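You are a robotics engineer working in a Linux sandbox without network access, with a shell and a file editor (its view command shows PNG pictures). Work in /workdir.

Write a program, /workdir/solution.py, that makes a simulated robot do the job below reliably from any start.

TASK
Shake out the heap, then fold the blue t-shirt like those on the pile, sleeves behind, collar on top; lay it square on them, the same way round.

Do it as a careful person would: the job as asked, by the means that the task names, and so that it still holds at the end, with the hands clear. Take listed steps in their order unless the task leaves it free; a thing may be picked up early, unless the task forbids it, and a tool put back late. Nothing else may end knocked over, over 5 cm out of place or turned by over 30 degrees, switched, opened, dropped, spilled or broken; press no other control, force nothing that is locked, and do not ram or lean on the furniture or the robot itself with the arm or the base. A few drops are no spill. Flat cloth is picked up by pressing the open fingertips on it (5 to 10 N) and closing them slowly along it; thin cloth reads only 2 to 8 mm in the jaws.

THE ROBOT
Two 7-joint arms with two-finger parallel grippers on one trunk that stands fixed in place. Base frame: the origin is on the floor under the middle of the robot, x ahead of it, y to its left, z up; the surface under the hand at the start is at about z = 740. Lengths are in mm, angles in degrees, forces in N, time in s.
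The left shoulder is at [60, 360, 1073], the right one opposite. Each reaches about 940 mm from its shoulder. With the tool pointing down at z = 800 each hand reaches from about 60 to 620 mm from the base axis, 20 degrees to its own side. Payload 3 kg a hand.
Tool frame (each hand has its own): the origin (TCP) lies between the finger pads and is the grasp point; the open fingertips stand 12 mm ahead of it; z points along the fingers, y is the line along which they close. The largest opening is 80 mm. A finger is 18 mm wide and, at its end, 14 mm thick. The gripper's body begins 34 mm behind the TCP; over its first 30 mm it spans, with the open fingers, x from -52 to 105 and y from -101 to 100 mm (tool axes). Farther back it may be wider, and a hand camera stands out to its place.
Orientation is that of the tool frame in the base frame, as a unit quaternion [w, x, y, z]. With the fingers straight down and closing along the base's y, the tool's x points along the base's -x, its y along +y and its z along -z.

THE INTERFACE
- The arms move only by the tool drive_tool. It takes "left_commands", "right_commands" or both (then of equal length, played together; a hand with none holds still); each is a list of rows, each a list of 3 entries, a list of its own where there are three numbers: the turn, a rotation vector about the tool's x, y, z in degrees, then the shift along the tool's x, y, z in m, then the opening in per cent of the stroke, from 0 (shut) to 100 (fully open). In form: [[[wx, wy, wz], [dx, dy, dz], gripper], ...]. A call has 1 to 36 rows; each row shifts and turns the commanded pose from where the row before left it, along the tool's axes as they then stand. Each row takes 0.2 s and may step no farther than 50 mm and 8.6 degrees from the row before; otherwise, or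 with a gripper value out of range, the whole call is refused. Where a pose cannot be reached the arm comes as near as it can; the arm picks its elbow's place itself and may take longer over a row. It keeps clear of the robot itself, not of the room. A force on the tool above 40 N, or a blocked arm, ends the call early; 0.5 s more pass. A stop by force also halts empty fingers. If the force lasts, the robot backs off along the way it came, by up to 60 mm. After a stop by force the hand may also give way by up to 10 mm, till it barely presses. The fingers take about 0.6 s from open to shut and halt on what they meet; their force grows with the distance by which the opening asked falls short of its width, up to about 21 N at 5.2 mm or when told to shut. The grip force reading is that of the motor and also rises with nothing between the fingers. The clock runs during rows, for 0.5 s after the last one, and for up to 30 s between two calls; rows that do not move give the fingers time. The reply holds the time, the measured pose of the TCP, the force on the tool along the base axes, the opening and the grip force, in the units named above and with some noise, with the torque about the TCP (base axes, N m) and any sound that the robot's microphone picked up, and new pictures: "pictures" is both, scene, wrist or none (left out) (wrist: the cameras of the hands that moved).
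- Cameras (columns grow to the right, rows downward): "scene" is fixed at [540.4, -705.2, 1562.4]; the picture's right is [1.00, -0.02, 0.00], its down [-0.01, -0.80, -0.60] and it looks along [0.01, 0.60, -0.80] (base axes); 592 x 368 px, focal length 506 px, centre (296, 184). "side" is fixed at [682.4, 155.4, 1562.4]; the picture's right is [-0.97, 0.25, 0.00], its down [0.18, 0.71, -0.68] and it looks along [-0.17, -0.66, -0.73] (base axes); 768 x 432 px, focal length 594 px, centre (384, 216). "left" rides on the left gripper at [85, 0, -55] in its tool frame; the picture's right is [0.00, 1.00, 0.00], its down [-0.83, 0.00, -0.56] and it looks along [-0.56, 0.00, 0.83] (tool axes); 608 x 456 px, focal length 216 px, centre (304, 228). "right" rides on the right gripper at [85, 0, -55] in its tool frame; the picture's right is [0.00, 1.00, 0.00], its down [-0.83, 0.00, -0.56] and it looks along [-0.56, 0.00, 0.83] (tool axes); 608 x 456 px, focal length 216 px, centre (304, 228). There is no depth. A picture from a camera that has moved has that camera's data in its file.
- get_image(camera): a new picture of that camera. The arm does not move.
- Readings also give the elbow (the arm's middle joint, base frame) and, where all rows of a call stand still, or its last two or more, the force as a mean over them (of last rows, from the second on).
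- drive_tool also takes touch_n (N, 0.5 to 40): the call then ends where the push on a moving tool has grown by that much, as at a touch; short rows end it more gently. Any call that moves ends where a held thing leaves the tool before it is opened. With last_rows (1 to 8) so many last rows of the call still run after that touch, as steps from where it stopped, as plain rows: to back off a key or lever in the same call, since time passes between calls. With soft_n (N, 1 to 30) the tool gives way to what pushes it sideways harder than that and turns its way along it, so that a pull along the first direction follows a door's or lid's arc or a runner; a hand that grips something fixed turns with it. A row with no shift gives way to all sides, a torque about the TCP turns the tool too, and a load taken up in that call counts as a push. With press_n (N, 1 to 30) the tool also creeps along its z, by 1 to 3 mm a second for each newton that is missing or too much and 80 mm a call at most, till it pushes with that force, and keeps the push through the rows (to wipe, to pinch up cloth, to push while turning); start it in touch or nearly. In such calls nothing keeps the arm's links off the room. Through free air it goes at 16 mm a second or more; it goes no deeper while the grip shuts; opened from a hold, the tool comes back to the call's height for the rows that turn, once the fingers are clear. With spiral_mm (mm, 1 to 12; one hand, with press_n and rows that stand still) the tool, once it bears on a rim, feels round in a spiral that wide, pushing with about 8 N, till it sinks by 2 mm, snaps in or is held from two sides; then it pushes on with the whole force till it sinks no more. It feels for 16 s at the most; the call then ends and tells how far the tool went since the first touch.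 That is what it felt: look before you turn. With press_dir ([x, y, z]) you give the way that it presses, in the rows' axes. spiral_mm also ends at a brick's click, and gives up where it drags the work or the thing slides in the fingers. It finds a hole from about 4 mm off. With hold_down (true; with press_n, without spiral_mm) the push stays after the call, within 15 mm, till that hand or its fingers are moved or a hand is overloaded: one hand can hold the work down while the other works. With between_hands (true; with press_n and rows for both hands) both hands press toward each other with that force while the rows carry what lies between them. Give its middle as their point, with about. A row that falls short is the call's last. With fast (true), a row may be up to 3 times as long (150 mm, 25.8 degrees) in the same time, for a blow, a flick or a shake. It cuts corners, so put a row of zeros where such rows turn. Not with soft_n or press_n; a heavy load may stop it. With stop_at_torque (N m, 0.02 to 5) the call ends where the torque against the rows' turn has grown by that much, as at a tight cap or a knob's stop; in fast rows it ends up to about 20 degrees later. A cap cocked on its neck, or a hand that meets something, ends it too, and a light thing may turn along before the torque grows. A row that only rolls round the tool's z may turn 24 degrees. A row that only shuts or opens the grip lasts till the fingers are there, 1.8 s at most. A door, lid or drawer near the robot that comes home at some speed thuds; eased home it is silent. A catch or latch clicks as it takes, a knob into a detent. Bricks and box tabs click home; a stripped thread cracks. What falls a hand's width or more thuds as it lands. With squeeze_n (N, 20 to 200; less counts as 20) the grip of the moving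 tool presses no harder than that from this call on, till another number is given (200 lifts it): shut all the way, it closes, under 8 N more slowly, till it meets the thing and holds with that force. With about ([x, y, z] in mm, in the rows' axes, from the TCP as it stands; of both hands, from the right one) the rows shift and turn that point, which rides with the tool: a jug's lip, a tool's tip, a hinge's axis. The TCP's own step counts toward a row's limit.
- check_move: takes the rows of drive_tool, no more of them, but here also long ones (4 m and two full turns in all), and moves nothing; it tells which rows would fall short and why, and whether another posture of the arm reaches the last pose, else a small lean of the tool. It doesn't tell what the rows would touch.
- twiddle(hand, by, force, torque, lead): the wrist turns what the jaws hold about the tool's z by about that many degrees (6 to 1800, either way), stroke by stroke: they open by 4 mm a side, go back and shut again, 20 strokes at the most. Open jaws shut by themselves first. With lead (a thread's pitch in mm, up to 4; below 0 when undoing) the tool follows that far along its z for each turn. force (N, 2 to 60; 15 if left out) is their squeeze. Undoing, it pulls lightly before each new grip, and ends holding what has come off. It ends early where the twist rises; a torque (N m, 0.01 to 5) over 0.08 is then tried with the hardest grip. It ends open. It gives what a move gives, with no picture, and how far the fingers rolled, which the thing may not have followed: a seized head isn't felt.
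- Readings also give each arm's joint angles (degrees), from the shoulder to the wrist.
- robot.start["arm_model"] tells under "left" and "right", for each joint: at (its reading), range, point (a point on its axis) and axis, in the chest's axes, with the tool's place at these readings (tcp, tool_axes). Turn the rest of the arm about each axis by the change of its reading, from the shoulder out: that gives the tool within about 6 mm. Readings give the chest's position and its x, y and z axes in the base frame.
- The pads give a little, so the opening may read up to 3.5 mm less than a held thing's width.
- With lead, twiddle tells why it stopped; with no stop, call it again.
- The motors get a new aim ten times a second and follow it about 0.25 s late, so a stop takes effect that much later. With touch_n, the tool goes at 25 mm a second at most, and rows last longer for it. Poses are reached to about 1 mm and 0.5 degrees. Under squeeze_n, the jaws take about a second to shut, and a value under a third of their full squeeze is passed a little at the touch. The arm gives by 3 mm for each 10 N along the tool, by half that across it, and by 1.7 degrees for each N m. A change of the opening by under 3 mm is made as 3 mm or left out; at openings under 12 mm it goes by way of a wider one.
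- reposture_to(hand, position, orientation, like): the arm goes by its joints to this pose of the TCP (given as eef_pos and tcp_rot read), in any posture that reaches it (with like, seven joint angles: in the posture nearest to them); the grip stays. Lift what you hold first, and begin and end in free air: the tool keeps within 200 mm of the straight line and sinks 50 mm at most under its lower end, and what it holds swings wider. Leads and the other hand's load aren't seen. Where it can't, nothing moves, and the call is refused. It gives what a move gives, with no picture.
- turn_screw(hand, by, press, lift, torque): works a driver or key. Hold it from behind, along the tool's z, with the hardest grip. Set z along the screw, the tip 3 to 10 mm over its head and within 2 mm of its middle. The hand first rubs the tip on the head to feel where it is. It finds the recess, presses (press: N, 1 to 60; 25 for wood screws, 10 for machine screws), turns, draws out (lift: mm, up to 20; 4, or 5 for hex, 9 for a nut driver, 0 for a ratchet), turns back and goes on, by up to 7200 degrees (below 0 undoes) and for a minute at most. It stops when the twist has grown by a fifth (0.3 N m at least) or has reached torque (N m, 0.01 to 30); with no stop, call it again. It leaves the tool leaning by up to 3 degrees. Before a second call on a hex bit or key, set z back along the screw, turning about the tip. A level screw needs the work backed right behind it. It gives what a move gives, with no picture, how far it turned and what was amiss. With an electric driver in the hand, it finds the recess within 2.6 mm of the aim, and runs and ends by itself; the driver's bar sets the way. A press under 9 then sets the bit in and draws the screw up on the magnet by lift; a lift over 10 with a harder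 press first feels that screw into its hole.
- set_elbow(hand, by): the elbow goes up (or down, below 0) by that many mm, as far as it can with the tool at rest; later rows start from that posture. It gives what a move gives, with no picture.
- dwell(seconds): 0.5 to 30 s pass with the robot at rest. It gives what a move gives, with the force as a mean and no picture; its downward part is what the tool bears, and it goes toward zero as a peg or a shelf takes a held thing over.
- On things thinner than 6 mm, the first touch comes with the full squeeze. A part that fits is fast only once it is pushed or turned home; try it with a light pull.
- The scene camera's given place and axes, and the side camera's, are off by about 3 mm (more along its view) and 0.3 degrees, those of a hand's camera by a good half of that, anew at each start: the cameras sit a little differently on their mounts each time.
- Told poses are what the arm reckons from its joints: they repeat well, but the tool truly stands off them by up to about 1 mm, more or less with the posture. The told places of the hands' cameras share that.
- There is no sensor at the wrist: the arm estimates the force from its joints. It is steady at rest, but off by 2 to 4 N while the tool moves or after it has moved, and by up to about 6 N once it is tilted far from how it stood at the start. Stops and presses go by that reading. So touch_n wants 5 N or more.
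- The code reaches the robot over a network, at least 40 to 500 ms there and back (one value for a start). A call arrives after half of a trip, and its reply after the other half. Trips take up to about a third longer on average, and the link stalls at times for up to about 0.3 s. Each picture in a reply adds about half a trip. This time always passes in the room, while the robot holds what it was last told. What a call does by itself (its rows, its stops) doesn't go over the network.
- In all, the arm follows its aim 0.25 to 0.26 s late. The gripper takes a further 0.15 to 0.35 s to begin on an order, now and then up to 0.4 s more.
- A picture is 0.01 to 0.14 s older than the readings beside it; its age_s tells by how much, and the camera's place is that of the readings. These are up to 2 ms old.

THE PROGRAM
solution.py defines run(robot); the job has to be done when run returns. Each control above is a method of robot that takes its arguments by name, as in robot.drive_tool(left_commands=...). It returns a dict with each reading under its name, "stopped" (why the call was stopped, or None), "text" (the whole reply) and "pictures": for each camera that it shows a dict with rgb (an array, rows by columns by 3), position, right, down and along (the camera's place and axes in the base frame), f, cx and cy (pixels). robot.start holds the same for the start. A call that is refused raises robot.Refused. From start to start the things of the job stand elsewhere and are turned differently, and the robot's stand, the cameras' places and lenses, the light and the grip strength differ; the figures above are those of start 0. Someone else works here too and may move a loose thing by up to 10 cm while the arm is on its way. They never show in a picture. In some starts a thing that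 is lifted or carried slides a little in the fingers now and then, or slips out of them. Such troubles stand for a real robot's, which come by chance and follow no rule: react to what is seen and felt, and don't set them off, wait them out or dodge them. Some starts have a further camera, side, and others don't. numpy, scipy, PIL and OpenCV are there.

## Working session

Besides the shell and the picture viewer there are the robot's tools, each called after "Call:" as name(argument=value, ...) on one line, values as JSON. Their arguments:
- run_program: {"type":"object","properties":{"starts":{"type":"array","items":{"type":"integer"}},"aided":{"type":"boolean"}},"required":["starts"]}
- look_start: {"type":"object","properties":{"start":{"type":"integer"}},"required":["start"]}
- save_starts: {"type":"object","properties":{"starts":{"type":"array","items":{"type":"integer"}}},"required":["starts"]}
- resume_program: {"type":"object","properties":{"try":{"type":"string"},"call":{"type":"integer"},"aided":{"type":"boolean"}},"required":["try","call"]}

Start 0 reads:
time: 0.0
left_eef_pos: [547.5, -26.9, 1019.7]
left_tcp_rot: [0.0, 0.001, 1.0, 0.001]
left_ft_force: [0.0, 0.0, 0.0]
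left_torque: [0.0, 0.0, 0.0]
left_finger_gap: 80.1
left_gripper_force: 0.1
left_joint angles: [34.7, 15.5, 4.1, 105.9, -1.3, 58.7, 39.2]
left_elbow: [190.9, 262.0, 1355.9]
right_eef_pos: [398.7, -494.9, 1104.2]
right_tcp_rot: [0.001, -0.001, 1.0, 0.001]
right_ft_force: [0.0, 0.0, 0.0]
right_torque: [0.0, 0.0, 0.0]
right_finger_gap: 80.1
right_gripper_force: 0.1
right_joint angles: [-19.9, -34.4, -1.7, 146.7, -0.9, 67.6, -21.0]
right_elbow: [-44.9, -324.8, 1379.8]
chest position: [-0.1, -0.1, 1073.0]
chest axes: [[1.0, 0.0, 0.0], [0.0, 1.0, 0.0], [0.0, 0.0, 1.0]]
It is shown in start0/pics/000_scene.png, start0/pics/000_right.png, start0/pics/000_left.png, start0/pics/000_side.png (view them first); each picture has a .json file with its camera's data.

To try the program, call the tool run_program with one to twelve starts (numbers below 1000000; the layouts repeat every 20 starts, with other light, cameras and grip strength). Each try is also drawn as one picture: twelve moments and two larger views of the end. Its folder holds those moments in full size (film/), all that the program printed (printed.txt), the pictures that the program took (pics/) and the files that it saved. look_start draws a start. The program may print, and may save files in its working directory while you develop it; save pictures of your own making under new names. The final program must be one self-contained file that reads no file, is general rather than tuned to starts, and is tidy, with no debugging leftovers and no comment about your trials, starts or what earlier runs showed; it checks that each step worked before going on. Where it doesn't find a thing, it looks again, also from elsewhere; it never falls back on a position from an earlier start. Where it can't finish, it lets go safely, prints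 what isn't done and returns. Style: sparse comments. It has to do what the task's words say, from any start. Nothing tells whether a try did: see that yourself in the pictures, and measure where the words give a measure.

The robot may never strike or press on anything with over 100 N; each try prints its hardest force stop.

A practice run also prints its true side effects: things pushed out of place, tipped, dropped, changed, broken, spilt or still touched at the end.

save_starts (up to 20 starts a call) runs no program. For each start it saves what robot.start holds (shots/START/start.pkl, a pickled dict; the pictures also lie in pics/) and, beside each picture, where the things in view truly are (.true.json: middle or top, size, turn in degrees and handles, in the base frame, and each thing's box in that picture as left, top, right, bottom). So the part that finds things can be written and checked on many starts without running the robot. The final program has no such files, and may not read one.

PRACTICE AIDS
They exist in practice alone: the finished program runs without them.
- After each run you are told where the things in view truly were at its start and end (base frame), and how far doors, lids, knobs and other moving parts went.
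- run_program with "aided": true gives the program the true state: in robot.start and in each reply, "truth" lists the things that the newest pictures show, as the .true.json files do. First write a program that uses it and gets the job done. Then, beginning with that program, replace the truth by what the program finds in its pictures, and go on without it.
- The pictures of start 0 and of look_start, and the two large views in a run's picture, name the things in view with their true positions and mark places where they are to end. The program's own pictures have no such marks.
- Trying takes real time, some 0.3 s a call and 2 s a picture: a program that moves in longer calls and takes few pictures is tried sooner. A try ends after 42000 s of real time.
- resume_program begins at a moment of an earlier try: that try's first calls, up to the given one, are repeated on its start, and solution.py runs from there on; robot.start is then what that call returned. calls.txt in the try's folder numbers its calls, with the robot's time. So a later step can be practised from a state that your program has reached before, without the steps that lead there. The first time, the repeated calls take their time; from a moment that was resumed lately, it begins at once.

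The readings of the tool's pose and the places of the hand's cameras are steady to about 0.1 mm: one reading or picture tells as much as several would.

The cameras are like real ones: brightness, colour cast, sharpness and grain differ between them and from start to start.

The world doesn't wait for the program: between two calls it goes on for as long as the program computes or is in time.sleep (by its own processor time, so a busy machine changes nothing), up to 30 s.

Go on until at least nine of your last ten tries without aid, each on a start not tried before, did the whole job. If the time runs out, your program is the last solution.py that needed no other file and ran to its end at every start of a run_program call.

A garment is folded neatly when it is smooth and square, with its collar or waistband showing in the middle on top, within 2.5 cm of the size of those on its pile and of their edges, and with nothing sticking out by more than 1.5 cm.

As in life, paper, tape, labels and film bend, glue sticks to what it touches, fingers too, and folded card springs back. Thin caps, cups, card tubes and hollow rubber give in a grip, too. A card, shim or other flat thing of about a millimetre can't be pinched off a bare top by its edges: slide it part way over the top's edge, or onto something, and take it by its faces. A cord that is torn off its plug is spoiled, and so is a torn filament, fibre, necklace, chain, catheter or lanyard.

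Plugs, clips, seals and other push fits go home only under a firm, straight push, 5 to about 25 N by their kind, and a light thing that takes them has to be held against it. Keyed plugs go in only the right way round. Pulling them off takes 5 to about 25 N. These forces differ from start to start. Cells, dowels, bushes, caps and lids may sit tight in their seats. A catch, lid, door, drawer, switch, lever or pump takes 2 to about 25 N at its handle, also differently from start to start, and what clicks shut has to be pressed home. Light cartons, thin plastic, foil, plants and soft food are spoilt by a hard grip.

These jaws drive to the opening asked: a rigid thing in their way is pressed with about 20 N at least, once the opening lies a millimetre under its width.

```bash
cd /workdir; ls -laR . | head -50; cat start0/pics/*.json; nproc; free -g; python3 -V; pip list 2>/dev/null
```

```text
.:
total 16
drwxr-xr-x  4 agent agent 4096 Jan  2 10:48 .
drwxr-xr-x 22 root  root  4096 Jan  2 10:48 ..
drwxr-xr-x  2 agent agent 4096 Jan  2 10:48 pics
drwxr-xr-x  3 agent agent 4096 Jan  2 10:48 start0

./pics:
total 8
drwxr-xr-x 2 agent agent 4096 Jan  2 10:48 .
drwxr-xr-x 4 agent agent 4096 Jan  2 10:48 ..

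./start0:
total 12
drwxr-xr-x 3 agent agent 4096 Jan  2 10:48 .
drwxr-xr-x 4 agent agent 4096 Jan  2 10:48 ..
drwxr-xr-x 2 agent agent 4096 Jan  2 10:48 pics

./start0/pics:
total 1408
drwxr-xr-x 2 agent agent   4096 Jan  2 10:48 .
drwxr-xr-x 3 agent agent   4096 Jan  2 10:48 ..
-rw-r--r-- 1 agent agent    192 Jan  1  1970 000_left.json
-rw-r--r-- 1 agent agent 342973 Jan  1  1970 000_left.png
-rw-r--r-- 1 agent agent    194 Jan  1  1970 000_right.json
-rw-r--r-- 1 agent agent 353666 Jan  1  1970 000_right.png
-rw-r--r-- 1 agent agent    196 Jan  1  1970 000_scene.json
-rw-r--r-- 1 agent agent 315830 Jan  1  1970 000_scene.png
-rw-r--r-- 1 agent agent    195 Jan  1  1970 000_side.json
-rw-r--r-- 1 agent agent 394117 Jan  1  1970 000_side.png
{"position": [463.5, -26.3, 1074.5], "right": [0.0007, 1.0, 0.0013], "down": [0.8274, -0.0013, 0.5616], "along": [0.5616, 0.0006, -0.8274], "f": 215.8, "cx": 304.0, "cy": 228.0, "age_s": 0.03}{"position": [313.6, -494.4, 1159.6], "right": [-0.0013, 1.0, 0.0017], "down": [0.8263, 0.0002, 0.5631], "along": [0.5631, 0.0022, -0.8263], "f": 215.8, "cx": 304.0, "cy": 228.0, "age_s": 0.029}{"position": [540.4, -705.2, 1562.4], "right": [0.9999, -0.0163, 0.0], "down": [-0.013, -0.7984, -0.6019], "along": [0.0098, 0.6018, -0.7985], "f": 505.5, "cx": 296.0, "cy": 184.0, "age_s": 0.078}{"position": [682.4, 155.4, 1562.4], "right": [-0.9677, 0.252, 0.0], "down": [0.1845, 0.7083, -0.6814], "along": [-0.1717, -0.6594, -0.7319], "f": 593.5, "cx": 384.0, "cy": 216.0, "age_s": 0.084}2
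               total        used        free      shared  buff/cache   available
Mem:               3           0           3           0           0           3
Swap:              0           0           0
Python 3.13.15
```

View /workdir/start0/pics/000_scene.png

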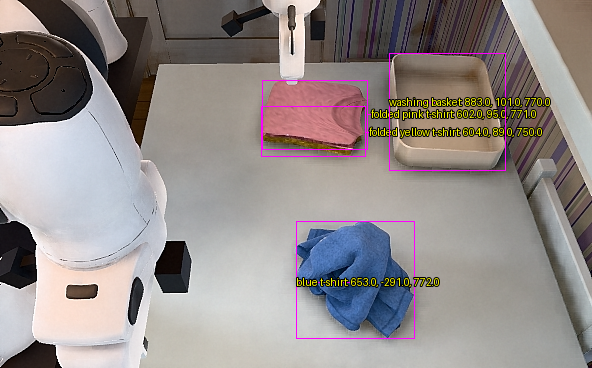

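View /workdir/start0/pics/000_side.png

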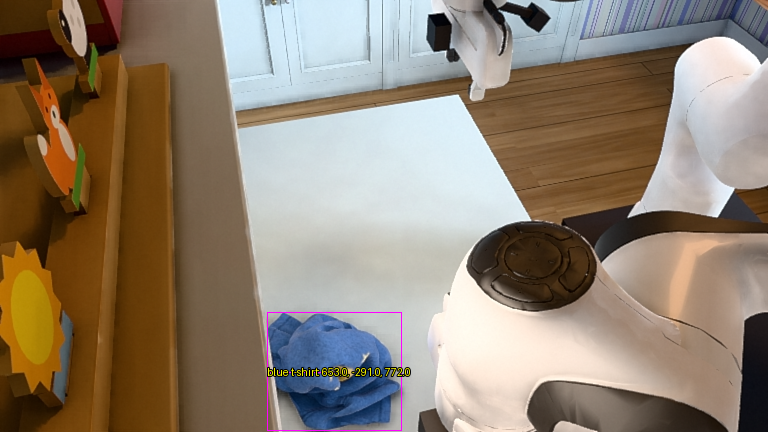

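View /workdir/start0/pics/000_left.png

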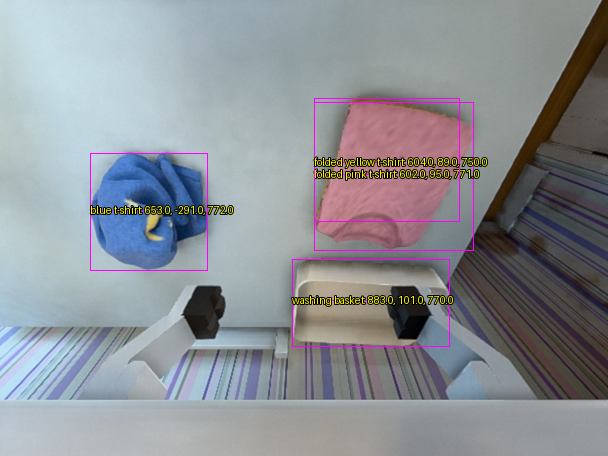

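View /workdir/start0/pics/000_right.png

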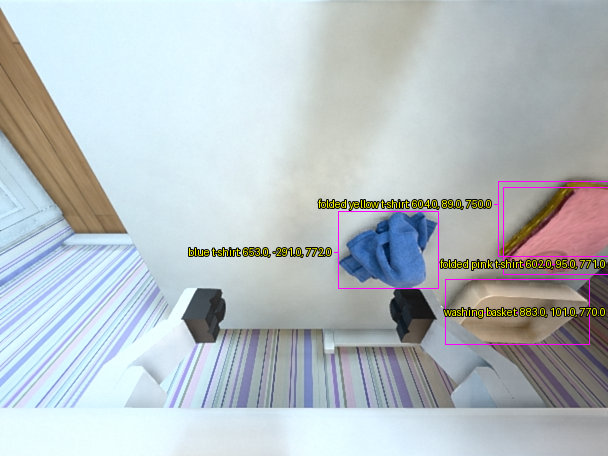

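Call:
save_starts(starts=[0,1,2,3,4,5,6,7,8,9,10,11,12,13,14,15,16,17,18,19])

```text
shots/0: start.pkl, pics/000_scene.true.json, pics/000_right.true.json, pics/000_left.true.json, pics/000_side.true.json
shots/1: start.pkl, pics/000_scene.true.json, pics/000_right.true.json, pics/000_left.true.json, pics/000_side.true.json
shots/2: start.pkl, pics/000_scene.true.json, pics/000_right.true.json, pics/000_left.true.json, pics/000_side.true.json
shots/3: start.pkl, pics/000_scene.true.json, pics/000_right.true.json, pics/000_left.true.json, pics/000_side.true.json
shots/4: start.pkl, pics/000_scene.true.json, pics/000_right.true.json, pics/000_left.true.json, pics/000_side.true.json
shots/5: start.pkl, pics/000_scene.true.json, pics/000_right.true.json, pics/000_left.true.json, pics/000_side.true.json
shots/6: start.pkl, pics/000_scene.true.json, pics/000_right.true.json, pics/000_left.true.json, pics/000_side.true.json
shots/7: start.pkl, pics/000_scene.true.json, pics/000_right.true.json, pics/000_left.true.json, pics/000_side.true.json
shots/8: start.pkl, pics/000_scene.true.json, pics/000_right.true.json, pics/000_left.true.json, pics/000_side.true.json
shots/9: start.pkl, pics/000_scene.true.json, pics/000_right.true.json, pics/000_left.true.json, pics/000_side.true.json
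shots/10: start.pkl, pics/000_scene.true.json, pics/000_right.true.json, pics/000_left.true.json, pics/000_side.true.json
shots/11: start.pkl, pics/000_scene.true.json, pics/000_right.true.json, pics/000_left.true.json, pics/000_side.true.json
shots/12: start.pkl, pics/000_scene.true.json, pics/000_right.true.json, pics/000_left.true.json, pics/000_side.true.json
shots/13: start.pkl, pics/000_scene.true.json, pics/000_right.true.json, pics/000_left.true.json, pics/000_side.true.json
shots/14: start.pkl, pics/000_scene.true.json, pics/000_right.true.json, pics/000_left.true.json, pics/000_side.true.json
shots/15: start.pkl, pics/000_scene.true.json, pics/000_right.true.json, pics/000_left.true.json, pics/000_side.true.json
shots/16: start.pkl, pics/000_scene.true.json, pics/000_right.true.json, pics/000_left.true.json, pics/000_side.true.json
shots/17: start.pkl, pics/000_scene.true.json, pics/000_right.true.json, pics/000_left.true.json, pics/000_side.true.json
shots/18: start.pkl, pics/000_scene.true.json, pics/000_right.true.json, pics/000_left.true.json, pics/000_side.true.json
shots/19: start.pkl, pics/000_scene.true.json, pics/000_right.true.json, pics/000_left.true.json, pics/000_side.true.json
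```

```bash
cd /workdir; ls shots/0 shots/0/pics; cat shots/0/pics/000_scene.true.json; echo; python3 -c "
import pickle
s=pickle.load(open('shots/0/start.pkl','rb'))
for k,v in s.items():
    if k!='pictures': print(k,':',v)
for k,v in s['pictures'].items(): print(k,{a:(b.shape if a=='rgb' else b) for a,b in v.items()})
"; python3 -c "
import cv2,scipy,numpy,PIL;print(cv2.__version__,scipy.__version__,numpy.__version__,PIL.__version__)"; which gcc g++ cc clang; python3 -c "import matplotlib" ; python3 -c "import numba"; python3 -c "import mujoco"
```

```text
shots/0:
pics
start.pkl

shots/0/pics:
000_left.json
000_left.png
000_left.true.json
000_right.json
000_right.png
000_right.true.json
000_scene.json
000_scene.png
000_scene.true.json
000_side.json
000_side.png
000_side.true.json
{"time_s": 0.0, "things": [{"name": "blue t-shirt", "centre": [653.0, -291.0, 772.0], "corners": [[701.0, -408.0, 748.0], [751.0, -335.0, 742.0], [582.0, -191.0, 744.0], [552.0, -240.0, 744.0]], "top_z": 851.0, "own_corners": [[574.0, -295.0, 741.0], [646.0, -286.0, 741.0], [702.0, -389.0, 741.0], [598.0, -214.0, 741.0]], "lies_open": 0.2, "neck": [737.0, -313.0, 745.0], "box": [296, 221, 414, 338]}, {"name": "folded pink t-shirt", "centre": [602.0, 95.0, 771.0], "size": [189.0, 229.0, 21.0], "yaw": -100.0, "tilt": 0, "foot_top_z": [761.0, 782.0], "box": [262, 80, 367, 149]}, {"name": "folded yellow t-shirt", "centre": [604.0, 89.0, 750.0], "size": [189.0, 229.0, 21.0], "yaw": -101.0, "tilt": 0, "foot_top_z": [738.0, 762.0], "box": [261, 106, 365, 156]}, {"name": "washing basket", "centre": [883.0, 101.0, 770.0], "size": [300.0, 216.0, 60.0], "yaw": -95.0, "tilt": 0, "foot_top_z": [740.0, 800.0], "box": [389, 53, 505, 170]}]}
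stopped : None
text : time: 0.0
left_eef_pos: [547.5, -26.9, 1019.7]
left_tcp_rot: [0.0, 0.001, 1.0, 0.001]
left_ft_force: [0.0, 0.0, 0.0]
left_torque: [0.0, 0.0, 0.0]
left_finger_gap: 80.1
left_gripper_force: 0.1
left_joint angles: [34.7, 15.5, 4.1, 105.9, -1.3, 58.7, 39.2]
left_elbow: [190.9, 262.0, 1355.9]
right_eef_pos: [398.7, -494.9, 1104.2]
right_tcp_rot: [0.001, -0.001, 1.0, 0.001]
right_ft_force: [0.0, 0.0, 0.0]
right_torque: [0.0, 0.0, 0.0]
right_finger_gap: 80.1
right_gripper_force: 0.1
right_joint angles: [-19.9, -34.4, -1.7, 146.7, -0.9, 67.6, -21.0]
right_elbow: [-44.9, -324.8, 1379.8]
chest position: [-0.1, -0.1, 1073.0]
chest axes: [[1.0, 0.0, 0.0], [0.0, 1.0, 0.0], [0.0, 0.0, 1.0]]
time : 0.0
left_eef_pos : [547.5, -26.9, 1019.7]
left_tcp_rot : [0.0, 0.001, 1.0, 0.001]
left_ft_force : [0.0, 0.0, 0.0]
left_torque : [0.0, 0.0, 0.0]
left_finger_gap : 80.1
left_gripper_force : 0.1
left_joint angles : [34.7, 15.5, 4.1, 105.9, -1.3, 58.7, 39.2]
left_elbow : [190.9, 262.0, 1355.9]
right_eef_pos : [398.7, -494.9, 1104.2]
right_tcp_rot : [0.001, -0.001, 1.0, 0.001]
right_ft_force : [0.0, 0.0, 0.0]
right_torque : [0.0, 0.0, 0.0]
right_finger_gap : 80.1
right_gripper_force : 0.1
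right_joint angles : [-19.9, -34.4, -1.7, 146.7, -0.9, 67.6, -21.0]
right_elbow : [-44.9, -324.8, 1379.8]
chest position : [-0.1, -0.1, 1073.0]
chest axes : [[1.0, 0.0, 0.0], [0.0, 1.0, 0.0], [0.0, 0.0, 1.0]]
arm_model : {'left': {'at': [34.68, 15.45, 4.09, 105.9, -1.32, 58.73, 39.23], 'range': [[-164.0, 164.0], [-99.0, 99.0], [-164.0, 164.0], [6.0, 174.0], [-164.0, 164.0], [-33.0, 179.0], [-209.0, 119.0]], 'point': [[60.0, 360.0, 0.0], [60.0, 360.0, 0.0], [129.2, 312.1, 304.6], [191.1, 262.1, 282.6], [479.4, 28.7, 153.6], [479.4, 28.7, 153.6], [547.5, -27.0, 46.5]], 'axis': [[0.0, 0.0, -1.0], [0.569, 0.8223, 0.0], [-0.2191, 0.1516, -0.9638], [0.6241, 0.7812, -0.019], [-0.6613, 0.541, 0.5196], [0.6335, 0.7738, 0.0007], [0.0, -0.0009, 1.0]], 'slides': [False, False, False, False, False, False, False], 'tcp': [547.5, -26.9, -53.5], 'tool_axes': [[-1.0, 0.0013, 0.0], [0.0013, 1.0, 0.0009], [0.0, 0.0009, -1.0]]}, 'right': {'at': [-19.87, -34.37, -1.68, 146.67, -0.91, 67.63, -20.96], 'range': [[-164.0, 164.0], [-99.0, 99.0], [-164.0, 164.0], [6.0, 174.0], [-164.0, 164.0], [-33.0, 179.0], [-209.0, 119.0]], 'point': [[60.0, -360.0, 0.0], [60.0, -360.0, 0.0], [-107.8, -299.4, 260.8], [-44.6, -324.8, 307.4], [316.1, -463.8, 237.9], [316.1, -463.8, 237.9], [398.5, -495.1, 131.0]], 'axis': [[0.0, 0.0, 1.0], [0.3398, 0.9405, 0.0], [-0.531, 0.1919, 0.8254], [0.3625, 0.9319, 0.0165], [0.8645, -0.3295, -0.3796], [0.3569, 0.9342, 0.0018], [0.0016, 0.0013, -1.0]], 'slides': [False, False, False, False, False, False, False], 'tcp': [398.6, -495.0, 31.0], 'tool_axes': [[-1.0, -0.001, -0.0016], [-0.001, 1.0, 0.0013], [0.0016, 0.0013, -1.0]]}}
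scene {'position': array([ 540.4, -705.2, 1562.4]), 'right': array([ 0.9999, -0.0163,  0.    ]), 'down': array([-0.013 , -0.7984, -0.6019]), 'along': array([ 0.0098,  0.6018, -0.7985]), 'f': 505.5, 'cx': 296.0, 'cy': 184.0, 'age_s': 0.078, 'rgb': (368, 592, 3)}
right {'position': array([ 313.6, -494.4, 1159.6]), 'right': array([-0.0013,  1.    ,  0.0017]), 'down': array([8.263e-01, 2.000e-04, 5.631e-01]), 'along': array([ 0.5631,  0.0022, -0.8263]), 'f': 215.8, 'cx': 304.0, 'cy': 228.0, 'age_s': 0.029, 'rgb': (456, 608, 3)}
left {'position': array([ 463.5,  -26.3, 1074.5]), 'right': array([7.0e-04, 1.0e+00, 1.3e-03]), 'down': array([ 0.8274, -0.0013,  0.5616]), 'along': array([ 5.616e-01,  6.000e-04, -8.274e-01]), 'f': 215.8, 'cx': 304.0, 'cy': 228.0, 'age_s': 0.03, 'rgb': (456, 608, 3)}
side {'position': array([ 682.4,  155.4, 1562.4]), 'right': array([-0.9677,  0.252 ,  0.    ]), 'down': array([ 0.1845,  0.7083, -0.6814]), 'along': array([-0.1717, -0.6594, -0.7319]), 'f': 593.5, 'cx': 384.0, 'cy': 216.0, 'age_s': 0.084, 'rgb': (432, 768, 3)}
4.12.0 1.16.1 2.3.5 12.3.0which: no gcc in (/usr/local/sbin:/usr/local/bin:/usr/sbin:/usr/bin:/sbin:/bin)
which: no g++ in (/usr/local/sbin:/usr/local/bin:/usr/sbin:/usr/bin:/sbin:/bin)
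which: no cc in (/usr/local/sbin:/usr/local/bin:/usr/sbin:/usr/bin:/sbin:/bin)
which: no clang in (/usr/local/sbin:/usr/local/bin:/usr/sbin:/usr/bin:/sbin:/bin)
Traceback (most recent call last):
  File "<string>", line 1, in <module>
    import matplotlib
ModuleNotFoundError: No module named 'matplotlib'
Traceback (most recent call last):
  File "<string>", line 1, in <module>
    import numba
ModuleNotFoundError: No module named 'numba'
```

```bash
cd /workdir; python3 -c "
import pickle,json,glob,numpy as np
from PIL import Image
for i in range(20):
    s=pickle.load(open(f'shots/{i}/start.pkl','rb'))
    print('---',i,list(s['pictures']),s['left_eef_pos'],s['right_eef_pos'], s['pictures']['scene']['position'], s['pictures']['scene']['f'])
    seen={}
    for f in glob.glob(f'shots/{i}/pics/*.true.json'):
        d=json.load(open(f))
        for t in (d if isinstance(d,list) else d.get('things',d)):
            seen[t['name']]=t
    for n,t in seen.items(): print('   ',{k:v for k,v in t.items() if k not in('box',)})
"
```

```text
--- 0 ['scene', 'right', 'left', 'side'] [547.5, -26.9, 1019.7] [398.7, -494.9, 1104.2] [ 540.4 -705.2 1562.4] 505.5
    {'name': 'blue t-shirt', 'centre': [653.0, -291.0, 772.0], 'corners': [[701.0, -408.0, 748.0], [751.0, -335.0, 742.0], [582.0, -191.0, 744.0], [552.0, -240.0, 744.0]], 'top_z': 851.0, 'own_corners': [[574.0, -295.0, 741.0], [646.0, -286.0, 741.0], [702.0, -389.0, 741.0], [598.0, -214.0, 741.0]], 'lies_open': 0.2, 'neck': [737.0, -313.0, 745.0]}
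    {'name': 'folded pink t-shirt', 'centre': [602.0, 95.0, 771.0], 'size': [189.0, 229.0, 21.0], 'yaw': -100.0, 'tilt': 0, 'foot_top_z': [761.0, 782.0]}
    {'name': 'folded yellow t-shirt', 'centre': [604.0, 89.0, 750.0], 'size': [189.0, 229.0, 21.0], 'yaw': -101.0, 'tilt': 0, 'foot_top_z': [738.0, 762.0]}
    {'name': 'washing basket', 'centre': [883.0, 101.0, 770.0], 'size': [300.0, 216.0, 60.0], 'yaw': -95.0, 'tilt': 0, 'foot_top_z': [740.0, 800.0]}
--- 1 ['scene', 'right', 'left', 'side'] [484.8, 5.7, 1110.0] [425.4, -429.3, 1034.9] [ 596.  -771.7 1406.7] 505.5
    {'name': 'blue t-shirt', 'centre': [653.0, -291.0, 772.0], 'corners': [[701.0, -408.0, 748.0], [751.0, -335.0, 742.0], [582.0, -191.0, 744.0], [552.0, -240.0, 744.0]], 'top_z': 851.0, 'own_corners': [[574.0, -295.0, 741.0], [646.0, -286.0, 741.0], [702.0, -389.0, 741.0], [598.0, -214.0, 741.0]], 'lies_open': 0.2, 'neck': [737.0, -313.0, 745.0]}
    {'name': 'folded pink t-shirt', 'centre': [616.0, 90.0, 771.0], 'size': [189.0, 229.0, 21.0], 'yaw': -88.0, 'tilt': 0, 'foot_top_z': [761.0, 782.0]}
    {'name': 'folded yellow t-shirt', 'centre': [620.0, 92.0, 750.0], 'size': [189.0, 229.0, 21.0], 'yaw': -89.0, 'tilt': 0, 'foot_top_z': [738.0, 762.0]}
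--- 2 ['scene', 'right', 'left', 'side'] [595.4, -8.2, 1091.4] [366.2, -485.0, 1103.9] [ 616.5 -848.6 1411.4] 505.5
    {'name': 'blue t-shirt', 'centre': [647.0, -309.0, 772.0], 'corners': [[718.0, -409.0, 744.0], [748.0, -360.0, 744.0], [599.0, -192.0, 748.0], [549.0, -265.0, 742.0]], 'top_z': 851.0, 'own_corners': [[726.0, -305.0, 741.0], [654.0, -314.0, 741.0], [598.0, -211.0, 741.0], [702.0, -386.0, 741.0]], 'lies_open': 0.21, 'neck': [563.0, -287.0, 745.0]}
    {'name': 'folded pink t-shirt', 'centre': [588.0, 101.0, 771.0], 'size': [189.0, 229.0, 21.0], 'yaw': -83.0, 'tilt': 0, 'foot_top_z': [761.0, 782.0]}
    {'name': 'folded yellow t-shirt', 'centre': [592.0, 107.0, 750.0], 'size': [189.0, 229.0, 21.0], 'yaw': -84.0, 'tilt': 0, 'foot_top_z': [738.0, 762.0]}
--- 3 ['scene', 'right', 'left', 'side'] [533.9, -37.9, 1072.0] [439.6, -393.8, 1101.2] [ 683.9 -786.1 1328.4] 505.5
    {'name': 'blue t-shirt', 'centre': [647.0, -259.0, 772.0], 'corners': [[718.0, -359.0, 744.0], [748.0, -310.0, 744.0], [599.0, -142.0, 748.0], [549.0, -215.0, 742.0]], 'top_z': 851.0, 'own_corners': [[726.0, -255.0, 741.0], [654.0, -264.0, 741.0], [598.0, -161.0, 741.0], [702.0, -336.0, 741.0]], 'lies_open': 0.21, 'neck': [563.0, -237.0, 745.0]}
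    {'name': 'folded pink t-shirt', 'centre': [589.0, 163.0, 771.0], 'size': [189.0, 229.0, 21.0], 'yaw': -88.0, 'tilt': 0, 'foot_top_z': [761.0, 782.0]}
    {'name': 'folded yellow t-shirt', 'centre': [592.0, 164.0, 750.0], 'size': [189.0, 229.0, 21.0], 'yaw': -89.0, 'tilt': 0, 'foot_top_z': [738.0, 762.0]}
--- 4 ['scene', 'right', 'left', 'side'] [586.0, 4.0, 1072.8] [404.7, -498.5, 1082.5] [ -90.4 -504.1 1310.1] 505.5
    {'name': 'blue t-shirt', 'centre': [650.0, -313.0, 775.0], 'corners': [[649.0, -406.0, 747.0], [754.0, -322.0, 747.0], [644.0, -193.0, 751.0], [544.0, -284.0, 742.0]], 'top_z': 857.0, 'own_corners': [[643.0, -357.0, 741.0], [623.0, -307.0, 742.0], [640.0, -197.0, 741.0], [708.0, -353.0, 741.0]], 'lies_open': 0.18, 'neck': [651.0, -283.0, 796.0]}
    {'name': 'folded pink t-shirt', 'centre': [597.0, 127.0, 771.0], 'size': [189.0, 229.0, 21.0], 'yaw': -85.0, 'tilt': 0, 'foot_top_z': [761.0, 782.0]}
    {'name': 'folded yellow t-shirt', 'centre': [601.0, 131.0, 750.0], 'size': [189.0, 229.0, 21.0], 'yaw': -86.0, 'tilt': 0, 'foot_top_z': [738.0, 762.0]}
    {'name': 'washing basket', 'centre': [879.0, 92.0, 770.0], 'size': [300.0, 216.0, 60.0], 'yaw': -87.0, 'tilt': 0, 'foot_top_z': [740.0, 800.0]}
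--- 5 ['scene', 'right', 'left', 'side'] [568.1, -36.5, 1073.5] [393.5, -364.0, 1100.0] [ 586.4 -636.4 1502.4] 505.5
    {'name': 'blue t-shirt', 'centre': [653.0, -291.0, 772.0], 'corners': [[701.0, -408.0, 748.0], [751.0, -335.0, 742.0], [582.0, -191.0, 744.0], [552.0, -240.0, 744.0]], 'top_z': 851.0, 'own_corners': [[574.0, -295.0, 741.0], [646.0, -286.0, 741.0], [702.0, -389.0, 741.0], [598.0, -214.0, 741.0]], 'lies_open': 0.2, 'neck': [737.0, -313.0, 745.0]}
    {'name': 'folded pink t-shirt', 'centre': [601.0, 90.0, 771.0], 'size': [189.0, 229.0, 21.0], 'yaw': -81.0, 'tilt': 0, 'foot_top_z': [761.0, 782.0]}
    {'name': 'folded yellow t-shirt', 'centre': [604.0, 97.0, 750.0], 'size': [189.0, 229.0, 21.0], 'yaw': -82.0, 'tilt': 0, 'foot_top_z': [738.0, 762.0]}
--- 6 ['scene', 'right', 'left', 'side'] [667.0, 40.6, 1054.1] [390.4, -445.3, 1065.5] [ 636.6 -668.5 1531.1] 505.5
    {'name': 'blue t-shirt', 'centre': [650.0, -287.0, 775.0], 'corners': [[656.0, -406.0, 751.0], [756.0, -316.0, 742.0], [651.0, -194.0, 747.0], [546.0, -278.0, 747.0]], 'top_z': 857.0, 'own_corners': [[657.0, -243.0, 741.0], [677.0, -293.0, 742.0], [659.0, -403.0, 741.0], [592.0, -247.0, 741.0]], 'lies_open': 0.19, 'neck': [649.0, -317.0, 796.0]}
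    {'name': 'folded pink t-shirt', 'centre': [598.0, 113.0, 771.0], 'size': [189.0, 229.0, 21.0], 'yaw': -100.0, 'tilt': 0, 'foot_top_z': [761.0, 782.0]}
    {'name': 'folded yellow t-shirt', 'centre': [599.0, 107.0, 750.0], 'size': [189.0, 229.0, 21.0], 'yaw': -101.0, 'tilt': 0, 'foot_top_z': [738.0, 762.0]}
    {'name': 'washing basket', 'centre': [889.0, 110.0, 770.0], 'size': [300.0, 216.0, 60.0], 'yaw': -83.0, 'tilt': 0, 'foot_top_z': [740.0, 800.0]}
--- 7 ['scene', 'right', 'left', 'side'] [582.3, 27.4, 1027.0] [416.9, -402.5, 1088.4] [ 613.4 -803.  1337. ] 505.5
    {'name': 'blue t-shirt', 'centre': [650.0, -237.0, 775.0], 'corners': [[656.0, -356.0, 751.0], [756.0, -266.0, 742.0], [651.0, -144.0, 747.0], [546.0, -228.0, 747.0]], 'top_z': 857.0, 'own_corners': [[657.0, -193.0, 741.0], [677.0, -243.0, 742.0], [659.0, -353.0, 741.0], [592.0, -197.0, 741.0]], 'lies_open': 0.19, 'neck': [649.0, -267.0, 796.0]}
    {'name': 'folded pink t-shirt', 'centre': [589.0, 181.0, 771.0], 'size': [189.0, 229.0, 21.0], 'yaw': -85.0, 'tilt': 0, 'foot_top_z': [761.0, 782.0]}
    {'name': 'folded yellow t-shirt', 'centre': [594.0, 185.0, 750.0], 'size': [189.0, 229.0, 21.0], 'yaw': -86.0, 'tilt': 0, 'foot_top_z': [738.0, 762.0]}
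    {'name': 'washing basket', 'centre': [882.0, 149.0, 770.0], 'size': [300.0, 216.0, 60.0], 'yaw': -86.0, 'tilt': 0, 'foot_top_z': [740.0, 800.0]}
--- 8 ['scene', 'right', 'left', 'side'] [522.8, -29.9, 1051.8] [503.4, -476.9, 1095.3] [ 216.4 -679.2 1432.6] 505.5
    {'name': 'blue t-shirt', 'centre': [650.0, -313.0, 775.0], 'corners': [[649.0, -407.0, 747.0], [754.0, -323.0, 747.0], [644.0, -194.0, 751.0], [544.0, -285.0, 742.0]], 'top_z': 857.0, 'own_corners': [[643.0, -357.0, 741.0], [623.0, -307.0, 742.0], [640.0, -198.0, 741.0], [708.0, -353.0, 741.0]], 'lies_open': 0.18, 'neck': [651.0, -284.0, 796.0]}
    {'name': 'folded pink t-shirt', 'centre': [628.0, 79.0, 771.0], 'size': [189.0, 229.0, 21.0], 'yaw': -82.0, 'tilt': 0, 'foot_top_z': [761.0, 782.0]}
    {'name': 'folded yellow t-shirt', 'centre': [632.0, 85.0, 750.0], 'size': [189.0, 229.0, 21.0], 'yaw': -83.0, 'tilt': 0, 'foot_top_z': [738.0, 762.0]}
--- 9 ['scene', 'right', 'left', 'side'] [687.0, 36.4, 1037.6] [409.1, -425.8, 1018.4] [ 655.1 -646.3 1516.6] 505.5
    {'name': 'blue t-shirt', 'centre': [653.0, -291.0, 772.0], 'corners': [[701.0, -408.0, 748.0], [751.0, -335.0, 742.0], [582.0, -191.0, 744.0], [552.0, -240.0, 744.0]], 'top_z': 851.0, 'own_corners': [[574.0, -295.0, 741.0], [646.0, -286.0, 741.0], [702.0, -389.0, 741.0], [598.0, -214.0, 741.0]], 'lies_open': 0.2, 'neck': [737.0, -313.0, 745.0]}
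    {'name': 'folded pink t-shirt', 'centre': [617.0, 133.0, 771.0], 'size': [189.0, 229.0, 21.0], 'yaw': -79.0, 'tilt': 0, 'foot_top_z': [761.0, 782.0]}
    {'name': 'folded yellow t-shirt', 'centre': [620.0, 140.0, 750.0], 'size': [189.0, 229.0, 21.0], 'yaw': -80.0, 'tilt': 0, 'foot_top_z': [738.0, 762.0]}
    {'name': 'washing basket', 'centre': [892.0, 116.0, 770.0], 'size': [300.0, 216.0, 60.0], 'yaw': -91.0, 'tilt': 0, 'foot_top_z': [740.0, 800.0]}
--- 10 ['scene', 'right', 'left', 'side'] [560.0, 6.2, 1111.4] [442.8, -528.1, 1103.4] [  69.7 -701.2 1382.5] 505.5
    {'name': 'blue t-shirt', 'centre': [647.0, -259.0, 772.0], 'corners': [[718.0, -359.0, 744.0], [748.0, -310.0, 744.0], [599.0, -142.0, 748.0], [549.0, -215.0, 742.0]], 'top_z': 851.0, 'own_corners': [[726.0, -255.0, 741.0], [654.0, -264.0, 741.0], [598.0, -161.0, 741.0], [702.0, -336.0, 741.0]], 'lies_open': 0.21, 'neck': [563.0, -237.0, 745.0]}
    {'name': 'folded pink t-shirt', 'centre': [613.0, 167.0, 771.0], 'size': [189.0, 229.0, 21.0], 'yaw': -81.0, 'tilt': 0, 'foot_top_z': [761.0, 782.0]}
    {'name': 'folded yellow t-shirt', 'centre': [616.0, 174.0, 750.0], 'size': [189.0, 229.0, 21.0], 'yaw': -82.0, 'tilt': 0, 'foot_top_z': [738.0, 762.0]}
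--- 11 ['scene', 'right', 'left', 'side'] [609.6, 28.7, 1040.4] [461.6, -481.9, 1005.1] [ 689.1 -713.3 1471.9] 505.5
    {'name': 'blue t-shirt', 'centre': [653.0, -291.0, 772.0], 'corners': [[701.0, -408.0, 748.0], [751.0, -335.0, 742.0], [582.0, -191.0, 744.0], [552.0, -240.0, 744.0]], 'top_z': 851.0, 'own_corners': [[574.0, -295.0, 741.0], [646.0, -286.0, 741.0], [702.0, -389.0, 741.0], [598.0, -214.0, 741.0]], 'lies_open': 0.2, 'neck': [737.0, -313.0, 745.0]}
    {'name': 'folded pink t-shirt', 'centre': [599.0, 76.0, 771.0], 'size': [189.0, 229.0, 21.0], 'yaw': -78.0, 'tilt': 0, 'foot_top_z': [761.0, 782.0]}
    {'name': 'folded yellow t-shirt', 'centre': [602.0, 83.0, 750.0], 'size': [189.0, 229.0, 21.0], 'yaw': -79.0, 'tilt': 0, 'foot_top_z': [738.0, 762.0]}
    {'name': 'washing basket', 'centre': [896.0, 84.0, 770.0], 'size': [300.0, 216.0, 60.0], 'yaw': -90.0, 'tilt': 0, 'foot_top_z': [740.0, 800.0]}
--- 12 ['scene', 'right', 'left', 'side'] [480.4, 67.7, 1046.1] [544.7, -404.5, 1095.5] [ 140.7 -628.4 1360.1] 505.5
    {'name': 'blue t-shirt', 'centre': [647.0, -209.0, 772.0], 'corners': [[718.0, -309.0, 744.0], [748.0, -260.0, 744.0], [599.0, -92.0, 748.0], [549.0, -165.0, 742.0]], 'top_z': 851.0, 'own_corners': [[726.0, -205.0, 741.0], [654.0, -214.0, 741.0], [598.0, -111.0, 741.0], [702.0, -286.0, 741.0]], 'lies_open': 0.21, 'neck': [563.0, -187.0, 745.0]}
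    {'name': 'folded pink t-shirt', 'centre': [592.0, 178.0, 771.0], 'size': [189.0, 229.0, 21.0], 'yaw': -94.0, 'tilt': 0, 'foot_top_z': [761.0, 782.0]}
    {'name': 'folded yellow t-shirt', 'centre': [594.0, 175.0, 750.0], 'size': [189.0, 229.0, 21.0], 'yaw': -95.0, 'tilt': 0, 'foot_top_z': [738.0, 762.0]}
--- 13 ['scene', 'right', 'left', 'side'] [540.1, -25.1, 1013.2] [380.5, -412.3, 1049.5] [ 663.6 -652.  1484.3] 505.5
    {'name': 'blue t-shirt', 'centre': [647.0, -309.0, 772.0], 'corners': [[718.0, -409.0, 744.0], [748.0, -360.0, 744.0], [599.0, -192.0, 748.0], [549.0, -265.0, 742.0]], 'top_z': 851.0, 'own_corners': [[726.0, -305.0, 741.0], [654.0, -314.0, 741.0], [598.0, -211.0, 741.0], [702.0, -386.0, 741.0]], 'lies_open': 0.21, 'neck': [563.0, -287.0, 745.0]}
    {'name': 'folded pink t-shirt', 'centre': [624.0, 120.0, 771.0], 'size': [189.0, 229.0, 21.0], 'yaw': -114.0, 'tilt': 0, 'foot_top_z': [761.0, 782.0]}
    {'name': 'folded yellow t-shirt', 'centre': [624.0, 124.0, 750.0], 'size': [189.0, 229.0, 21.0], 'yaw': -115.0, 'tilt': 0, 'foot_top_z': [738.0, 762.0]}
--- 14 ['scene', 'right', 'left', 'side'] [481.4, -62.4, 1019.6] [445.9, -475.6, 1054.3] [ 687.7  172.3 1468.4] 505.5
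    {'name': 'blue t-shirt', 'centre': [650.0, -313.0, 775.0], 'corners': [[649.0, -406.0, 747.0], [754.0, -322.0, 747.0], [644.0, -193.0, 751.0], [544.0, -284.0, 742.0]], 'top_z': 857.0, 'own_corners': [[643.0, -357.0, 741.0], [623.0, -307.0, 742.0], [640.0, -197.0, 741.0], [708.0, -353.0, 741.0]], 'lies_open': 0.18, 'neck': [651.0, -283.0, 796.0]}
    {'name': 'folded pink t-shirt', 'centre': [626.0, 113.0, 771.0], 'size': [189.0, 229.0, 21.0], 'yaw': -99.0, 'tilt': 0, 'foot_top_z': [761.0, 782.0]}
    {'name': 'folded yellow t-shirt', 'centre': [628.0, 106.0, 750.0], 'size': [189.0, 229.0, 21.0], 'yaw': -100.0, 'tilt': 0, 'foot_top_z': [738.0, 762.0]}
--- 15 ['scene', 'right', 'left', 'side'] [682.8, 14.4, 1021.7] [488.9, -411.9, 1085.8] [ 562.8 -624.  1519.9] 505.5
    {'name': 'blue t-shirt', 'centre': [650.0, -263.0, 775.0], 'corners': [[649.0, -356.0, 747.0], [754.0, -272.0, 747.0], [644.0, -143.0, 751.0], [544.0, -234.0, 742.0]], 'top_z': 857.0, 'own_corners': [[643.0, -307.0, 741.0], [623.0, -257.0, 742.0], [640.0, -147.0, 741.0], [708.0, -303.0, 741.0]], 'lies_open': 0.18, 'neck': [651.0, -233.0, 796.0]}
    {'name': 'folded pink t-shirt', 'centre': [624.0, 167.0, 771.0], 'size': [189.0, 229.0, 21.0], 'yaw': -112.0, 'tilt': 0, 'foot_top_z': [761.0, 782.0]}
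    {'name': 'folded yellow t-shirt', 'centre': [624.0, 169.0, 750.0], 'size': [189.0, 229.0, 21.0], 'yaw': -113.0, 'tilt': 0, 'foot_top_z': [738.0, 762.0]}
    {'name': 'washing basket', 'centre': [904.0, 167.0, 770.0], 'size': [300.0, 216.0, 60.0], 'yaw': -88.0, 'tilt': 0, 'foot_top_z': [740.0, 800.0]}
--- 16 ['scene', 'right', 'left', 'side'] [484.7, 8.2, 1047.1] [415.1, -460.3, 1043.1] [ 790.4  335.9 1333. ] 505.5
    {'name': 'blue t-shirt', 'centre': [650.0, -313.0, 775.0], 'corners': [[649.0, -406.0, 747.0], [754.0, -322.0, 747.0], [644.0, -193.0, 751.0], [544.0, -284.0, 742.0]], 'top_z': 857.0, 'own_corners': [[643.0, -357.0, 741.0], [623.0, -307.0, 742.0], [640.0, -197.0, 741.0], [708.0, -353.0, 741.0]], 'lies_open': 0.18, 'neck': [651.0, -283.0, 796.0]}
    {'name': 'folded pink t-shirt', 'centre': [596.0, 108.0, 771.0], 'size': [189.0, 229.0, 21.0], 'yaw': -60.0, 'tilt': 0, 'foot_top_z': [761.0, 782.0]}
    {'name': 'folded yellow t-shirt', 'centre': [597.0, 106.0, 750.0], 'size': [189.0, 229.0, 21.0], 'yaw': -61.0, 'tilt': 0, 'foot_top_z': [738.0, 762.0]}
--- 17 ['scene', 'right', 'left', 'side'] [637.4, -35.1, 1062.1] [465.2, -521.2, 1081.5] [ 133.4 -655.4 1436. ] 505.5
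    {'name': 'blue t-shirt', 'centre': [650.0, -287.0, 775.0], 'corners': [[656.0, -406.0, 751.0], [756.0, -316.0, 742.0], [651.0, -194.0, 747.0], [546.0, -278.0, 747.0]], 'top_z': 857.0, 'own_corners': [[657.0, -243.0, 741.0], [677.0, -293.0, 742.0], [659.0, -403.0, 741.0], [592.0, -247.0, 741.0]], 'lies_open': 0.19, 'neck': [649.0, -317.0, 796.0]}
    {'name': 'folded pink t-shirt', 'centre': [599.0, 133.0, 771.0], 'size': [189.0, 229.0, 21.0], 'yaw': -107.0, 'tilt': 0, 'foot_top_z': [761.0, 782.0]}
    {'name': 'folded yellow t-shirt', 'centre': [600.0, 132.0, 750.0], 'size': [189.0, 229.0, 21.0], 'yaw': -108.0, 'tilt': 0, 'foot_top_z': [738.0, 762.0]}
    {'name': 'washing basket', 'centre': [898.0, 112.0, 770.0], 'size': [300.0, 216.0, 60.0], 'yaw': -87.0, 'tilt': 0, 'foot_top_z': [740.0, 800.0]}
--- 18 ['scene', 'right', 'left', 'side'] [650.0, 33.4, 1023.3] [509.1, -479.0, 1027.9] [ 106.1 -626.  1393.6] 505.5
    {'name': 'blue t-shirt', 'centre': [650.0, -287.0, 775.0], 'corners': [[656.0, -406.0, 751.0], [756.0, -316.0, 742.0], [651.0, -194.0, 747.0], [546.0, -278.0, 747.0]], 'top_z': 857.0, 'own_corners': [[657.0, -243.0, 741.0], [677.0, -293.0, 742.0], [659.0, -403.0, 741.0], [592.0, -247.0, 741.0]], 'lies_open': 0.19, 'neck': [649.0, -317.0, 796.0]}
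    {'name': 'folded pink t-shirt', 'centre': [623.0, 99.0, 771.0], 'size': [189.0, 229.0, 21.0], 'yaw': -87.0, 'tilt': 0, 'foot_top_z': [761.0, 782.0]}
    {'name': 'folded yellow t-shirt', 'centre': [627.0, 102.0, 750.0], 'size': [189.0, 229.0, 21.0], 'yaw': -88.0, 'tilt': 0, 'foot_top_z': [738.0, 762.0]}
    {'name': 'washing basket', 'centre': [893.0, 95.0, 770.0], 'size': [300.0, 216.0, 60.0], 'yaw': -90.0, 'tilt': 0, 'foot_top_z': [740.0, 800.0]}
--- 19 ['scene', 'right', 'left', 'side'] [681.3, 48.2, 1059.1] [458.5, -420.4, 1017.5] [ 531.9 -621.  1548.5] 505.5
    {'name': 'blue t-shirt', 'centre': [653.0, -191.0, 772.0], 'corners': [[701.0, -308.0, 748.0], [751.0, -235.0, 742.0], [582.0, -91.0, 744.0], [552.0, -140.0, 744.0]], 'top_z': 851.0, 'own_corners': [[574.0, -195.0, 741.0], [646.0, -186.0, 741.0], [702.0, -289.0, 741.0], [598.0, -114.0, 741.0]], 'lies_open': 0.2, 'neck': [737.0, -213.0, 745.0]}
    {'name': 'folded pink t-shirt', 'centre': [613.0, 211.0, 771.0], 'size': [189.0, 229.0, 21.0], 'yaw': -100.0, 'tilt': 0, 'foot_top_z': [761.0, 782.0]}
    {'name': 'folded yellow t-shirt', 'centre': [614.0, 205.0, 750.0], 'size': [189.0, 229.0, 21.0], 'yaw': -101.0, 'tilt': 0, 'foot_top_z': [738.0, 762.0]}
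    {'name': 'washing basket', 'centre': [905.0, 193.0, 770.0], 'size': [300.0, 216.0, 60.0], 'yaw': -93.0, 'tilt': 0, 'foot_top_z': [740.0, 800.0]}
```

```bash
cd /workdir; python3 -c "
import importlib.metadata as m
for d in sorted(m.distributions(), key=lambda d:d.metadata['Name'].lower()): print(d.metadata['Name'], d.version)
"; python3 -c "import mujoco; print(mujoco.__version__)"; lscpu | head -20
```

```text
absl-py 2.2.2
etils 1.12.0
fsspec 2024.12.0
glfw 2.10.0
importlib_resources 6.4.4
mujoco 3.10.0
numpy 2.3.5
opencv-python-headless 4.12.0.88
pillow 12.3.0
PyOpenGL 3.1.10
scipy 1.16.1
typing_extensions 4.15.0
zipp 3.21.0
3.10.0bash: lscpu: command not found
```

```bash
cd /workdir; mkdir -p dev view; cat > dev/sheet0.py <<'E'
import pickle,numpy as np
from PIL import Image, ImageDraw
for cam,sz in (('scene',(444,276)),('side',(444,250)),('left',(400,300)),('right',(400,300))):
    W=Image.new('RGB',(sz[0]*4,sz[1]*5))
    for i in range(20):
        s=pickle.load(open(f'shots/{i}/start.pkl','rb'))
        im=Image.fromarray(s['pictures'][cam]['rgb']).resize(sz)
        ImageDraw.Draw(im).text((3,3),str(i),fill=(255,0,0))
        W.paste(im,((i%4)*sz[0],(i//4)*sz[1]))
    W.save(f'view/sheet_{cam}.png')
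E
python3 dev/sheet0.py
```

```text
(no output)
```

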